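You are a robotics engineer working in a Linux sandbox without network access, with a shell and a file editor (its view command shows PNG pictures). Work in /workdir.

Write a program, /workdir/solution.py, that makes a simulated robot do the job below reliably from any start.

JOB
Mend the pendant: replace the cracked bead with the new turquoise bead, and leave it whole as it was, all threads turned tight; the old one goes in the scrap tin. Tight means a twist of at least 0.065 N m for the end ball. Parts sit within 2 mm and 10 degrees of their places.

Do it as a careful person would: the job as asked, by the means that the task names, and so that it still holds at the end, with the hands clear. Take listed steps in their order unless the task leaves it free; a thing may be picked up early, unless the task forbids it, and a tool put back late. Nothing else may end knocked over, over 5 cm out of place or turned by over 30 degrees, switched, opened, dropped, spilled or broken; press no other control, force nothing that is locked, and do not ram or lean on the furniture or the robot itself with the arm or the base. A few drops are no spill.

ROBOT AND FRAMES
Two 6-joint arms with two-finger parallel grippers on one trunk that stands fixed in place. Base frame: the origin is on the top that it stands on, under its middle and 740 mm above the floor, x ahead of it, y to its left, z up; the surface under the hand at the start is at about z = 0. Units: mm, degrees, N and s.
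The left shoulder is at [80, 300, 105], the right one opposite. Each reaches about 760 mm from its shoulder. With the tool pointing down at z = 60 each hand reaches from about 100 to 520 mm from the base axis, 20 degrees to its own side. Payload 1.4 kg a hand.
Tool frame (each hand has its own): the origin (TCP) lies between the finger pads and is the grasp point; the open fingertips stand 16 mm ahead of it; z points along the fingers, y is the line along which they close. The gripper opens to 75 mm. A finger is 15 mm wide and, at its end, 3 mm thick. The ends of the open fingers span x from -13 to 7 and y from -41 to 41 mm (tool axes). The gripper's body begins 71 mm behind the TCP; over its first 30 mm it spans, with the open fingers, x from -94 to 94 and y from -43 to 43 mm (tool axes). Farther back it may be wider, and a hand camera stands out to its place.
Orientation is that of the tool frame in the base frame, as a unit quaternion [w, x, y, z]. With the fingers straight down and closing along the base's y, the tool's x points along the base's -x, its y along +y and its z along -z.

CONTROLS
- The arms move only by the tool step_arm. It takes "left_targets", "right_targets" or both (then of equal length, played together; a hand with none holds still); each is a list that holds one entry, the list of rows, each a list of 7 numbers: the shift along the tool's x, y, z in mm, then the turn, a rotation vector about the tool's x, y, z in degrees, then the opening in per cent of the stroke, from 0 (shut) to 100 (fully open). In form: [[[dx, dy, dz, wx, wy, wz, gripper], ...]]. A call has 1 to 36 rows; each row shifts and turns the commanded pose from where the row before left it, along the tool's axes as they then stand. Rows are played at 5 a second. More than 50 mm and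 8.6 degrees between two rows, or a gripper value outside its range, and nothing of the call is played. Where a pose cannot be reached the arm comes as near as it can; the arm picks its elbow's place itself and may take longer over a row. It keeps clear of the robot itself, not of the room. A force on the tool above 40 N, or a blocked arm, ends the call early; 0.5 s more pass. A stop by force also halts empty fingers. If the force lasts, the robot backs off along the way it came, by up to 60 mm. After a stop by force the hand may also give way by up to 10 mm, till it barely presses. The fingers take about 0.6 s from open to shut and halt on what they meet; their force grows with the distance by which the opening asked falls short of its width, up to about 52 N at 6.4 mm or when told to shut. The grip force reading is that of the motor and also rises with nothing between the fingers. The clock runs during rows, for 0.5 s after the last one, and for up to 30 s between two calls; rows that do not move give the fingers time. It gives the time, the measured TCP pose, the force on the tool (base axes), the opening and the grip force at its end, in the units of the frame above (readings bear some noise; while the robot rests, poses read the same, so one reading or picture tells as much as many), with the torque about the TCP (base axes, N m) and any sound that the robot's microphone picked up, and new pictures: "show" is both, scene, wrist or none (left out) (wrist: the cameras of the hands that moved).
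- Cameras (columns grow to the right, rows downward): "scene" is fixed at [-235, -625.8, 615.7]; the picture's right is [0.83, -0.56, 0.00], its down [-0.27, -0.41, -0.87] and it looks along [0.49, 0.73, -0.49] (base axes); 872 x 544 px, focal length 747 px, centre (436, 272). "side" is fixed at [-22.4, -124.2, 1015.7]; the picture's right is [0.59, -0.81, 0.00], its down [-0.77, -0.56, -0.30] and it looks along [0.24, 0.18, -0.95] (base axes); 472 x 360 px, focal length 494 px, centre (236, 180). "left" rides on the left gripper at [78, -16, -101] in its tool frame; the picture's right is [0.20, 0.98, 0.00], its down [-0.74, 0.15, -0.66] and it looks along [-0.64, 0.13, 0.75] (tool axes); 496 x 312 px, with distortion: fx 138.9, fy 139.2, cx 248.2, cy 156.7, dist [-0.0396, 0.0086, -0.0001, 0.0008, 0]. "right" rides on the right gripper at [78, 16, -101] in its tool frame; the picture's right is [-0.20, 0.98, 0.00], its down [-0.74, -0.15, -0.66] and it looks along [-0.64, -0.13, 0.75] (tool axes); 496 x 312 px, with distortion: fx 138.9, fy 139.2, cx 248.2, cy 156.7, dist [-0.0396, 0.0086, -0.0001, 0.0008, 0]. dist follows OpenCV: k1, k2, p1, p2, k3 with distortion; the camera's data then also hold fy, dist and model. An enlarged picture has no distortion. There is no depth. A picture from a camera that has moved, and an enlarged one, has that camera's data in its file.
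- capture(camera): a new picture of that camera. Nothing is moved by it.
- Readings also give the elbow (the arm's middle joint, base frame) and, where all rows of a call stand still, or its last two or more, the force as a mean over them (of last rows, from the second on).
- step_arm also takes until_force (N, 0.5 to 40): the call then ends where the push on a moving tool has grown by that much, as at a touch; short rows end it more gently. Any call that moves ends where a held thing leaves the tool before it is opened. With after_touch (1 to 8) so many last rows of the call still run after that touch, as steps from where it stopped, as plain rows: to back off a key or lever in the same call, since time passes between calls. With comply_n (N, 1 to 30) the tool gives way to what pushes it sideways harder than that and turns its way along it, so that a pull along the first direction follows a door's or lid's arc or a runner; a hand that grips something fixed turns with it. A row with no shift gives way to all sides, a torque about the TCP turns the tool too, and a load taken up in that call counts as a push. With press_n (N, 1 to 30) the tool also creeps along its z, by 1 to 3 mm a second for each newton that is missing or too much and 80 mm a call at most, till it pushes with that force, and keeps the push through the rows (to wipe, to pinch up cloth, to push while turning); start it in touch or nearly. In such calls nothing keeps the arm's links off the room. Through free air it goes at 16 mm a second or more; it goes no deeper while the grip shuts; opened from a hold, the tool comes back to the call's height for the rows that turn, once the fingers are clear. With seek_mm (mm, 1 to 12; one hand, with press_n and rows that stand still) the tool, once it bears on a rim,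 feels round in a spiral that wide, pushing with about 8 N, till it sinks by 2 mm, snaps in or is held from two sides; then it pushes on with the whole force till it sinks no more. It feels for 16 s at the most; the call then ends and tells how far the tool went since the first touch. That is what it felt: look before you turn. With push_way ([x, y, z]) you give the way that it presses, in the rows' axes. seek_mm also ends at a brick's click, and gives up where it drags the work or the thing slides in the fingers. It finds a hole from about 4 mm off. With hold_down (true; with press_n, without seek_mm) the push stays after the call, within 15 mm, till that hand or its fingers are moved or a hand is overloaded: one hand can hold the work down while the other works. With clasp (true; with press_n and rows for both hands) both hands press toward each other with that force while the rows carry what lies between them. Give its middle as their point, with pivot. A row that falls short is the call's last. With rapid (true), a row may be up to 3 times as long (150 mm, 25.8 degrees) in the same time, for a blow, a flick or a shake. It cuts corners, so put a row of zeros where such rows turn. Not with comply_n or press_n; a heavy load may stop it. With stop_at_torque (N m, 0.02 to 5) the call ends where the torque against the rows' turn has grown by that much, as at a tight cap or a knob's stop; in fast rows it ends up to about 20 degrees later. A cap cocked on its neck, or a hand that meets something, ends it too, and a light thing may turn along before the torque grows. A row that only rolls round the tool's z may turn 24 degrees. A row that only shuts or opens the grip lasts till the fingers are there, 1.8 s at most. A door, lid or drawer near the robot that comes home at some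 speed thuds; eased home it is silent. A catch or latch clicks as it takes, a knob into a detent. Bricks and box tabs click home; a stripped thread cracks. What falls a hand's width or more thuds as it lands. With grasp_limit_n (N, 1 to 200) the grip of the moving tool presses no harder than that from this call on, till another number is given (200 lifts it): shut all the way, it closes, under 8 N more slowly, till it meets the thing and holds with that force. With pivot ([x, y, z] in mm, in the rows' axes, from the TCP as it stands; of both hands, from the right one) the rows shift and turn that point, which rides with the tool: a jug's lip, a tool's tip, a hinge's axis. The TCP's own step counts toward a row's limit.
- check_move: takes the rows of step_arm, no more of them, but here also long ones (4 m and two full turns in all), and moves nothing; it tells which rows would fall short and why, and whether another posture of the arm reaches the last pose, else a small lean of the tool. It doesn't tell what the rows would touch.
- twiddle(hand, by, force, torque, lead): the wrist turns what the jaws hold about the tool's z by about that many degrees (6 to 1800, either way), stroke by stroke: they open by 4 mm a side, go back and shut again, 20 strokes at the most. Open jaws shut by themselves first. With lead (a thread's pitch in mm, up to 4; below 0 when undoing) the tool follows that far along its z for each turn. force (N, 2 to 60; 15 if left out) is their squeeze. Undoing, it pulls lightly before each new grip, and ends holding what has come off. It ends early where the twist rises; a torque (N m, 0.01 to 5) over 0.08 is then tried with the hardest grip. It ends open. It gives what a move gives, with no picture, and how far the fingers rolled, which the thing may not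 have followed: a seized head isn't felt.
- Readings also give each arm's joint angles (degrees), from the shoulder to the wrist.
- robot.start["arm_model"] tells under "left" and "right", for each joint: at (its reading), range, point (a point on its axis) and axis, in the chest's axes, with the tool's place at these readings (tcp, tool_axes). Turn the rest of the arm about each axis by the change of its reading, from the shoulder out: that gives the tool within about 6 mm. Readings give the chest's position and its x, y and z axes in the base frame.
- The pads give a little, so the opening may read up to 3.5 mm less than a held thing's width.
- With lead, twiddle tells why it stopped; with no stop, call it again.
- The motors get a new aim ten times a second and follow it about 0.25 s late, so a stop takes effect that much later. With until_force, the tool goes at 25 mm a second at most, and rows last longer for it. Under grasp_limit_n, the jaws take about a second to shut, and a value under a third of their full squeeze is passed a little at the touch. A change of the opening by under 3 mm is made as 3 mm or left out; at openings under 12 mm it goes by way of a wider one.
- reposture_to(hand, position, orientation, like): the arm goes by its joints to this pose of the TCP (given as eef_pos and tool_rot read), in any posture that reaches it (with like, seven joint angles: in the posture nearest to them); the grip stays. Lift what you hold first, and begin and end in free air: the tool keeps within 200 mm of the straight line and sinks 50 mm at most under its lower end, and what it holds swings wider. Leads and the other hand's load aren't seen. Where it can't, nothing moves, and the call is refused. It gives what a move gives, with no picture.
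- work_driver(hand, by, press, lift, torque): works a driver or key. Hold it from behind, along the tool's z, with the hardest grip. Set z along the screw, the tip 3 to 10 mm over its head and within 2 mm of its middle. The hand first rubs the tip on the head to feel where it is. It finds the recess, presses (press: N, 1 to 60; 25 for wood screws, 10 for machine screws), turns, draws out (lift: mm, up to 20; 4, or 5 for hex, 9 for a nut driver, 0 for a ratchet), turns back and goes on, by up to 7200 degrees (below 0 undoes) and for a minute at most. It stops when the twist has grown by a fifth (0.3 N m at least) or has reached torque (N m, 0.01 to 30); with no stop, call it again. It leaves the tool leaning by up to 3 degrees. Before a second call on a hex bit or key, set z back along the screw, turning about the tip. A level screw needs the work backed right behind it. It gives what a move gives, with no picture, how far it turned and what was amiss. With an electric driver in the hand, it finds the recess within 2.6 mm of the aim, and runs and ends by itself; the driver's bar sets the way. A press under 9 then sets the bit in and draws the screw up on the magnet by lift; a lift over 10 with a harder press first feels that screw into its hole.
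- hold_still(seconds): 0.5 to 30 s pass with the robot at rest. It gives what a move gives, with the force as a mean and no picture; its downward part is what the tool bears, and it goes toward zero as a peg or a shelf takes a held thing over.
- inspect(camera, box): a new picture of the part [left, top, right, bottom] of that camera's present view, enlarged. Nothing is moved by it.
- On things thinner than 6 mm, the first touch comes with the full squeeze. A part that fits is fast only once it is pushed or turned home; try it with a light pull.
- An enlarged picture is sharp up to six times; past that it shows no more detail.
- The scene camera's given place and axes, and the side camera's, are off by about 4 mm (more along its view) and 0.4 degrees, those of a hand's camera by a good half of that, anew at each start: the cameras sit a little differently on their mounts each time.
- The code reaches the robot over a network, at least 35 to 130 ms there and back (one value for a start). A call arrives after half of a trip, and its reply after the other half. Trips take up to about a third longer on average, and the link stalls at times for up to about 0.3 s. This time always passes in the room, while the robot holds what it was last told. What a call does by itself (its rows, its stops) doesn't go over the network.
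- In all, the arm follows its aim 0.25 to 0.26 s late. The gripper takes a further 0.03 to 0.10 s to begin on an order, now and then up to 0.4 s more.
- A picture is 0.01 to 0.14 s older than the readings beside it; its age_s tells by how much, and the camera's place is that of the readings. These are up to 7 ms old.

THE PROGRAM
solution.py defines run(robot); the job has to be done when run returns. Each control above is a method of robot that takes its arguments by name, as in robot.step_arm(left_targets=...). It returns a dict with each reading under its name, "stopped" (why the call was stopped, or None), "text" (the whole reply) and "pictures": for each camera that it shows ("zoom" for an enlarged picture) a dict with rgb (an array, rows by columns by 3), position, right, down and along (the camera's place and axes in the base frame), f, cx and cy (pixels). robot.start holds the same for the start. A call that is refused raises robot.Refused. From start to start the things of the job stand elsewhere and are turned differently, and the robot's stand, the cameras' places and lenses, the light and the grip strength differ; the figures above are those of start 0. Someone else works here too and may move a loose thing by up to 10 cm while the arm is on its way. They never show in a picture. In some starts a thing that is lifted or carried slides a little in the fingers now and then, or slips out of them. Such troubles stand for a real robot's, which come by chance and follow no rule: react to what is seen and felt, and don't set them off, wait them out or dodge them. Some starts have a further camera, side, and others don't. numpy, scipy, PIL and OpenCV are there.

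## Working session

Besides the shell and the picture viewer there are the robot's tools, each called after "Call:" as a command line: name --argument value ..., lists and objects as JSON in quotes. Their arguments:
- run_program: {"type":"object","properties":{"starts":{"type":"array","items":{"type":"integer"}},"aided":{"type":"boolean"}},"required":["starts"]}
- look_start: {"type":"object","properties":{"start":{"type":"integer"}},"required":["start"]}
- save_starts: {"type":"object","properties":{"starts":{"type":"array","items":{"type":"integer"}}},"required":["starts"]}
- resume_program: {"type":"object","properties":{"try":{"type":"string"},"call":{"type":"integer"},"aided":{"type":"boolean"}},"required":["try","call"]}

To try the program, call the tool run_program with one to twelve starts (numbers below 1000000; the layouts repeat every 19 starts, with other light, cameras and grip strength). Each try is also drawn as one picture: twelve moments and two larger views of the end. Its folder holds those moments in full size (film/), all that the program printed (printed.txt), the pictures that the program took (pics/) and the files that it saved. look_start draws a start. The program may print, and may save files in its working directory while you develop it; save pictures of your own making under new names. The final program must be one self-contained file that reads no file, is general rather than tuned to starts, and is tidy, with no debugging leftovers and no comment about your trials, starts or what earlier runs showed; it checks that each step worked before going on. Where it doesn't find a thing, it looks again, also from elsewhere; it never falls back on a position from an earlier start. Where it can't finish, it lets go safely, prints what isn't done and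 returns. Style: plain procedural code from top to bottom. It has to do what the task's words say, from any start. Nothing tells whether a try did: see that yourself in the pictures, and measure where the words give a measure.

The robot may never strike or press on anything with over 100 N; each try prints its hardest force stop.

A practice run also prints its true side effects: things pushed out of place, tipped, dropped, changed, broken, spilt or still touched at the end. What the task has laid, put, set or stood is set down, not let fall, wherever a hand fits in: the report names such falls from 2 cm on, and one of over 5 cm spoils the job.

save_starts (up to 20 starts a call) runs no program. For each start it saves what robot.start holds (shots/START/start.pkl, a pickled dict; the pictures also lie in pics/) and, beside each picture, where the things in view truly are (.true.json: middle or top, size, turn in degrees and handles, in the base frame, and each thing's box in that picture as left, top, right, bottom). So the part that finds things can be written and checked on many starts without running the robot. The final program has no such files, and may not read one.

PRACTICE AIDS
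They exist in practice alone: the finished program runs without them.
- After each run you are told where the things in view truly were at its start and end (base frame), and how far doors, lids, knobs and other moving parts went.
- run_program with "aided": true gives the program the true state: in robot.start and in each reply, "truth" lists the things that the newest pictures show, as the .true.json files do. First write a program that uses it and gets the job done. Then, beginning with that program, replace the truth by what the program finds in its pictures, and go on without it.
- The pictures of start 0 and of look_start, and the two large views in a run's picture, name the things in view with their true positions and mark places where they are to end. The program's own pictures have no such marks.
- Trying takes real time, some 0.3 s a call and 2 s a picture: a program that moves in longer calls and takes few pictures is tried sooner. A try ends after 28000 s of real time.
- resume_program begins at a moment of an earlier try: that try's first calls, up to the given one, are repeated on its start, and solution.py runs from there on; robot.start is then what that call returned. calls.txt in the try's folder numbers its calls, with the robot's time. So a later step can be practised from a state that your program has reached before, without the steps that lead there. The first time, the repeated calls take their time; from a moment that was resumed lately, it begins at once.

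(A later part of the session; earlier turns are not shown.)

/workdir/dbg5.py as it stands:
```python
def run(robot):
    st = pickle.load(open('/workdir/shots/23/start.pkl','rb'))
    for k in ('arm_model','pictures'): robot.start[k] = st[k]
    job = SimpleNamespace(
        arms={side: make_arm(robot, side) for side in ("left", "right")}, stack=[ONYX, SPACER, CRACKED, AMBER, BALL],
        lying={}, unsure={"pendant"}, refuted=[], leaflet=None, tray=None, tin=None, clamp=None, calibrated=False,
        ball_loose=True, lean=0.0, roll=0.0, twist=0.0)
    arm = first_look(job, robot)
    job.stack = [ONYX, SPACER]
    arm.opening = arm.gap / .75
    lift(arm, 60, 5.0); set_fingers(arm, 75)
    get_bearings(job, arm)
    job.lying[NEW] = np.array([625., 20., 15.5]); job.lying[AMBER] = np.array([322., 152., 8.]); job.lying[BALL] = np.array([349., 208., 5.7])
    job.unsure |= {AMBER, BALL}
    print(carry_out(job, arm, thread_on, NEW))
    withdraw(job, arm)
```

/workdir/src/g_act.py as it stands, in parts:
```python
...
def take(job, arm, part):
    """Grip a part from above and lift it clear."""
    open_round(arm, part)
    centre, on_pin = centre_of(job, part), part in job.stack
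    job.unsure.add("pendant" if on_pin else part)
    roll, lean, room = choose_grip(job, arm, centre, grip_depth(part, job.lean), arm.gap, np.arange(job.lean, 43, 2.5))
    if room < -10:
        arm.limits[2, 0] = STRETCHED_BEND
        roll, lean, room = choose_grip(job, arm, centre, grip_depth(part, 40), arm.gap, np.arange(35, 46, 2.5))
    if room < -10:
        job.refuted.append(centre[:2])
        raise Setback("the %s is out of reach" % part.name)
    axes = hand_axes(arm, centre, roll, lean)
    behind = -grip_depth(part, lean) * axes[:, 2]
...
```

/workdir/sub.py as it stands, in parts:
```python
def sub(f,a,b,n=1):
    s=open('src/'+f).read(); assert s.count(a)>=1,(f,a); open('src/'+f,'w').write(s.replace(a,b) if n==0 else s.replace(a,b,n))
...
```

View /workdir/tmp/a.png

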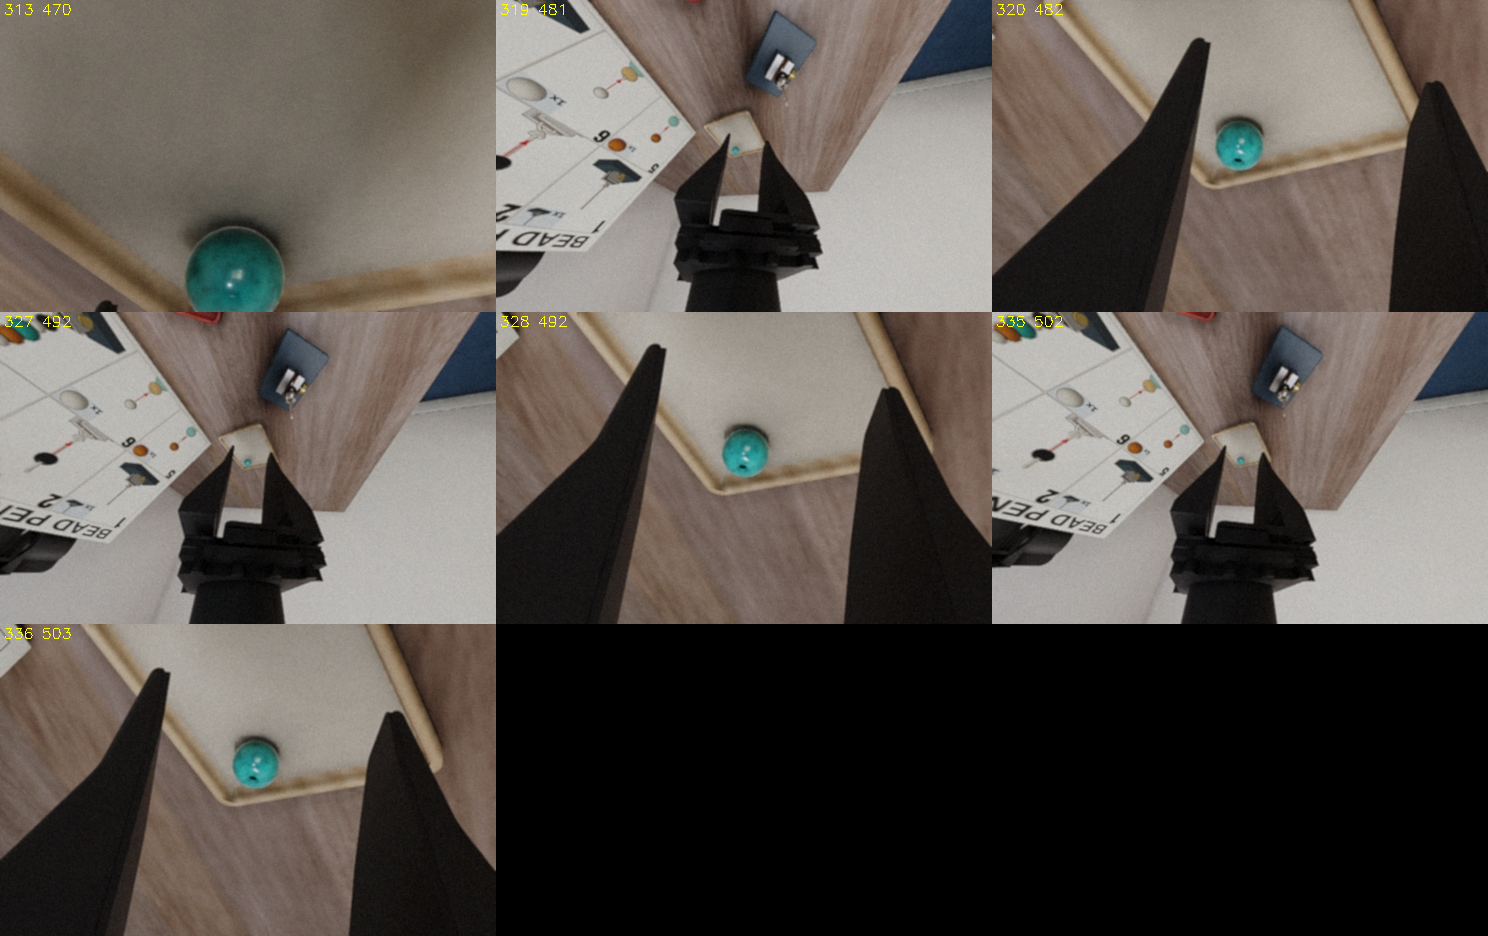

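```bash
cd /workdir && for d in runs/03[5-9]_start* runs/04[01]_start*; do [ -f $d/moves.txt ] && awk -v d=$d '$2=="floor"{f=$3;e=$4} $2=="take" && f!=""{print d,$3,f-e,f,e,$6,$7; f=""}' $d/moves.txt; done | sort -k3 -g > /tmp/fl.txt; wc -l < /tmp/fl.txt; head -6 /tmp/fl.txt; echo; tail -16 /tmp/fl.txt; echo; grep -B1 'hold fit False' runs/03[5-9]*/moves.txt runs/04[013]*/moves.txt | grep -v '^--' | cut -c1-130 | head -60
```

```text
192
runs/041_start25 turquoise -5.7 -5.7 0.0 25.0 12.88
runs/039_start29 turquoise -5.32 0.68 6.0 0.0 24.24
runs/039_start6 turquoise -5.11 -5.11 0.0 22.5 13.03
runs/035_start44 turquoise -4.78 -4.78 -0.0 22.5 9.08
runs/040_start6 turquoise -4.72 -4.72 0.0 22.5 11.1
runs/040_start44 turquoise -4.37 -4.37 0.0 22.5 14.59

runs/040_start4 end 2.09 2.39 0.3 4.0 23.53
runs/039_start29 end 2.1 -2.66 -4.76 0.0 26.0
runs/041_start6 end 2.13 -2.49 -4.62 0.0 15.73
runs/036_start39 turquoise 2.14 8.14 6.0 32.5 2.49
runs/040_start39 amber 2.22 2.22 0.0 0.0 4.34
runs/041_start39 turquoise 2.23 8.23 6.0 5.0 2.02
runs/040_start6 end 2.36 -3.27 -5.63 0.0 24.68
runs/039_start6 end 2.5 -3.19 -5.69 0.0 19.7
runs/035_start34 turquoise 2.65 8.65 6.0 0.0 12.7
runs/039_start105 end 2.65 -2.58 -5.23 0.0 28.95
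runs/040_start20 turquoise 2.66 8.66 6.0 0.0 20.72
runs/036_start45 amber 2.88 2.88 0.0 0.0 18.05
runs/035_start37 amber 3 3.0 0.0 0.0 31.49
runs/039_start10 end 3.03 -0.86 -3.89 0.0 28.03
runs/036_start50 end 3.26 3.26 -0.0 0.0 22.77
runs/040_start42 turquoise 11.81 11.81 0.0 4.0 -2.0

runs/040_start23/moves.txt-      q [26.7 53.8 51.3 44.6 96.2 16. ] cmd-q [-0.23  1.02 -0.88  0.01  0.02  0.06] cmd-p [ 2.94  1.11 
runs/040_start23/moves.txt:## hold fit False
runs/040_start23/moves.txt-   fit 34 m0.97 ony:86:1.00 spa:120:0.39 held
runs/040_start23/moves.txt:## hold fit False
runs/040_start23/moves.txt-## pin turquoise bead [0, 0, 0] [-0.41 -0.28 -0.82]
runs/040_start23/moves.txt:## hold fit False
runs/040_start23/moves.txt-## pin turquoise bead [0, 0, 0] [-1.54 -0.19  0.03]
runs/040_start23/moves.txt:## hold fit False
runs/040_start23/moves.txt-## pin turquoise bead [1.4, 0, 0] [-0.53 -0.47 -0.5 ]
runs/040_start23/moves.txt:## hold fit False
runs/040_start23/moves.txt-## pin turquoise bead [2.8, 0, 0] [ 0.43  0.15 -1.8 ]
runs/040_start23/moves.txt:## hold fit False
runs/040_start23/moves.txt-      q [ 10.4  -3.5 127.1  28.4 105.   32.6] cmd-q [-1.4  -0.14  0.85 -0.34 -0.13 -0.58] cmd-p [-2.55 
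runs/040_start23/moves.txt:## hold fit False
runs/040_start42/moves.txt-      q [26.9 53.1 52.2 44.4 96.6 16. ] cmd-q [-0.39  0.35 -2.4   0.68  0.25  0.28] cmd-p [7.78 0.98 9.
runs/040_start42/moves.txt:## hold fit False
runs/040_start42/moves.txt-   fit 34 m0.97 ony:86:1.00 spa:120:0.36 held
runs/040_start42/moves.txt:## hold fit False
runs/041_start4/moves.txt-      q [26.3 53.7 51.7 43.5 95.9 15.1] cmd-q [-0.5   0.92 -0.74 -0.05  0.34  0.04] cmd-p [ 4.33  4.54 -
runs/041_start4/moves.txt:## hold fit False
runs/041_start4/moves.txt-      q [ 11.3  -3.8 127.   29.4 105.1  32.5] cmd-q [-0.21  1.01  0.03 -0.93  0.29  0.26] cmd-p [ 2.9   
runs/041_start4/moves.txt:## hold fit False
runs/041_start42/moves.txt-      q [ 12.5  -4.2 127.5  29.3 105.2  32.7] cmd-q [-0.04  0.52  0.35 -0.52  0.08  0.52] cmd-p [-0.13 
runs/041_start42/moves.txt:## hold fit False
runs/043_start23/moves.txt-      q [24.9 61.3 38.3 41.8 88.6  0.7] cmd-q [-0.13 -0.5   0.59 -0.05 -0.01  0.02] cmd-p [-0.55  1.76 
runs/043_start23/moves.txt:## hold fit False
```

```bash
cd /workdir && cp src_041/g_act.py src_041/b_arm.py src/ && cat > /tmp/e4.py <<'E'
from sub import *
sub('g_act.py','np.arange(job.lean, 43, 2.5))','np.arange(job.lean, 50, 2.5))')
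E
PYTHONPATH=. python /tmp/e4.py && sh final.sh && sh build.sh dbg.py dbg5.py; diff -r src src_041; cat > pm2.py <<'E'
import sys,glob,cv2,numpy as np
d='runs/'+sys.argv[1]; a,b,c=map(int,sys.argv[2:5]); sc=float(sys.argv[5])
fs=sorted(glob.glob(d+'/fit*.png'))[a:b]
ims=[cv2.resize(cv2.resize(cv2.imread(f),(496,312)),None,fx=sc,fy=sc,interpolation=cv2.INTER_AREA) for f in fs]
while len(ims)%c: ims.append(ims[0]*0)
cv2.imwrite('tmp/a.png',np.vstack([np.hstack(ims[i:i+c]) for i in range(0,len(ims),c)])); print(len(fs))
E
```

```text
diff -r src/f_look.py src_041/f_look.py
35,38c35
<     """Measure a part where it is expected, and correct its place.
< 
<     Its distance follows from its height; where the line of sight is flat, more from its size.
<     """
---
>     """Measure a part where it is expected, and correct its place."""
42,44c39
<         centre = at_height(fit, job.lying[part][2])
<         flatness = ramp(unit(fit.picture.position - fit.middle)[2], 0.4, 0.15)
<         job.lying[part] = centre + 0.7 * flatness * (fit.middle - centre)
---
>         job.lying[part] = at_height(fit, job.lying[part][2])
diff -r src/g_act.py src_041/g_act.py
80c80
<     roll, lean, room = choose_grip(job, arm, centre, grip_depth(part, job.lean), arm.gap, np.arange(job.lean, 50, 2.5))
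---
>     roll, lean, room = choose_grip(job, arm, centre, grip_depth(part, job.lean), arm.gap, np.arange(job.lean, 43, 2.5))
```

Call:
resume_program --try "041_start23" --call 278 --aided true

```text
start 23: the program ran to its end; ended at 735 s after 215 calls; force stops 0; side effects: none; picture: runs/044_start23/film.png
truly, at the start (base frame, mm): pendant clamp middle [435.0, 160.0, 63.0], turned 141.0 degrees; onyx bead middle [435.0, 160.0, 66.0], turned 141.0 degrees; spacer bead middle [435.0, 160.0, 79.0], turned 141.0 degrees; turquoise bead middle [582.0, 50.0, 16.0], turned -84.0 degrees; amber bead middle [435.0, 160.0, 112.0], turned 141.0 degrees; end ball middle [435.0, 160.0, 126.0], turned 141.0 degrees; cracked bead middle [435.0, 160.0, 94.0], turned 141.0 degrees; scrap tin top [292.0, 59.0, 4.0], turned 152.0 degrees; leaflet middle [345.0, -162.0, 133.0], turned -177.0 degrees; scrap tin middle [292.0, 59.0, 9.0], turned 152.0 degrees; bead tray middle [587.0, 48.0, 7.0], turned -171.0 degrees
truly, at the end (base frame, mm): pendant clamp middle [434.0, 160.0, 63.0], turned 141.0 degrees; onyx bead middle [434.0, 160.0, 66.0], turned 142.0 degrees; spacer bead middle [435.0, 160.0, 79.0], turned 143.0 degrees; turquoise bead middle [434.0, 159.0, 94.0], turned -83.0 degrees; amber bead middle [324.0, 158.0, 8.0], turned 106.0 degrees; end ball middle [351.0, 214.0, 6.0], turned 109.0 degrees; cracked bead middle [293.0, 60.0, 14.0], turned 139.0 degrees; scrap tin top [292.0, 59.0, 4.0], turned 152.0 degrees; leaflet middle [345.0, -162.0, 133.0], turned -177.0 degrees; scrap tin middle [292.0, 59.0, 9.0], turned 152.0 degrees; bead tray middle [589.0, 47.0, 7.0], turned -171.0 degrees
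hold fit False
hold fit False
pin turquoise bead [0, 0, 0] [1.   0.38 2.15]
pin turquoise bead [0, 0, 0] [ 0.03  0.01 -4.24]
pin turquoise bead [1.4, 0, 0] [0.52 0.79 9.72]
True
```

```bash
cd /workdir && grep -E '^## |   fit|close_on' runs/044_start23/moves.txt | grep -v -E 'check_move|## search' | awk '/## survey/{f=1} f' | cut -c1-210 | head -70; python pm2.py 044_start23 6 18 4 0.75
```

```text
## survey [328.25 -72.5  180.75] [580.    31.25   7.5 ] [283.    53.    61.88] [622.   10.5   0. ]
## tray [581.25  31.25   6.25] 0.6
   fit 6 m0.98 tur:104:1.00 
## part turquoise bead [625.88   9.62   0.  ] 0.77 [628.56   7.2    8.94]
   fit 7 m0.86 tur:76:1.00 
   fit 8 m1.00 tur:71:0.86 
## floor 8.59 7.34
   fit 9 m0.97 tur:70:0.64 
   fit 10 m0.76 tur:70:0.66 
## settled 5 [-0.17 -0.3  -0.03] vain [-1.64  1.33  3.99]
## take turquoise bead -15.0 44.0 2.83 [620.83  14.79  17.72]
588.8 set_fingers<close_on<take<take_upright 2 p [612.77  16.16  25.18] aim-p [-0.35 -0.79 -1.03] slack [ 0.02 -0.08  0.42 -0.42 -0.14  0.27] j6 14 F[-0.7, 0.7, 0.9] Tz-0.03 gap21.3 g24.1 
## hold fit False
## hold fit False
## down turquoise bead [0.58 2.76 0.92]
   fit 11 m0.91 tur:76:0.76 
   fit 12 m1.00 tur:120:1.00 
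   fit 13 m0.93 tur:120:0.96 
## floor 3.07 0.92
   fit 14 m0.85 tur:120:0.83 
   fit 15 m0.84 tur:120:0.90 
## settled 1 [-0.7  -0.39 -0.64] vain [1.88 0.59 1.98]
## take turquoise bead -22.5 4.0 27.64 [377.57 256.8   12.57]
644.9 set_fingers<close_on<take<take_upright 2 p [377.27 256.17  19.47] aim-p [-1.45 -0.49 -2.39] slack [ 0.16  0.25  0.28 -0.13  0.15  0.26] j6 22 F[-0.5, 0.6, 1.5] Tz0.02 gap21.7 g21.6 
   fit 16 m0.77 tur:73:0.67 held
## hold fit True
## hold turquoise bead None [-0.32 -0.18  6.92] was [-0.23  0.    6.92] size 6.43 y 8.03 21.7
   fit 17 m0.94 ony:79:0.92 spa:120:0.32 held
   fit 18 m0.80 tur:71:0.60 held
## hold fit True
## hold turquoise bead None [-0.84  0.    7.9 ] was [-0.32 -0.18  6.92] size 8.09 y 7.9 21.5
   fit 19 m0.94 ony:79:0.92 spa:120:0.29 held
## settled 20 [-0.34  0.13 -1.27] vain [-0.55 -1.11  6.64]
## drift turquoise bead 2.21 0.74
## pin turquoise bead [0, 0, 0] [1.   0.38 2.15]
   fit 20 m0.86 tur:70:0.63 held
## hold fit True
## hold turquoise bead 134.5 [ 0.9  -0.2   5.55] was [-0.84  0.    7.9 ] size 8.35 y 6.75 21.5
   fit 21 m0.96 ony:79:0.91 spa:120:0.28 held
## settled 4 [-0.43  0.16  0.3 ] vain [-2.13  0.84  0.82]
## drift turquoise bead -4.22 0.06
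## pin turquoise bead [0, 0, 0] [ 0.03  0.01 -4.24]
   fit 22 m0.81 tur:70:0.62 held
## hold fit True
## hold turquoise bead 134.5 [-2.3   0.56 10.05] was [ 0.9  -0.2   5.55] size 8.37 y 6.74 21.5
   fit 23 m0.95 ony:80:0.92 spa:120:0.32 held
## settled 14 [ 0.59 -0.13 -0.76] vain [ 2.03  2.   -6.92]
## drift turquoise bead 9.73 1.0
## pin turquoise bead [1.4, 0, 0] [0.52 0.79 9.72]
## seat turquoise bead [ 0.59  0.57 -1.  ]
   fit 24 m0.97 tur:120:0.93 
## on pin? turquoise bead (array([ 0.07, -0.25,  0.  ]), np.True_)
12
```

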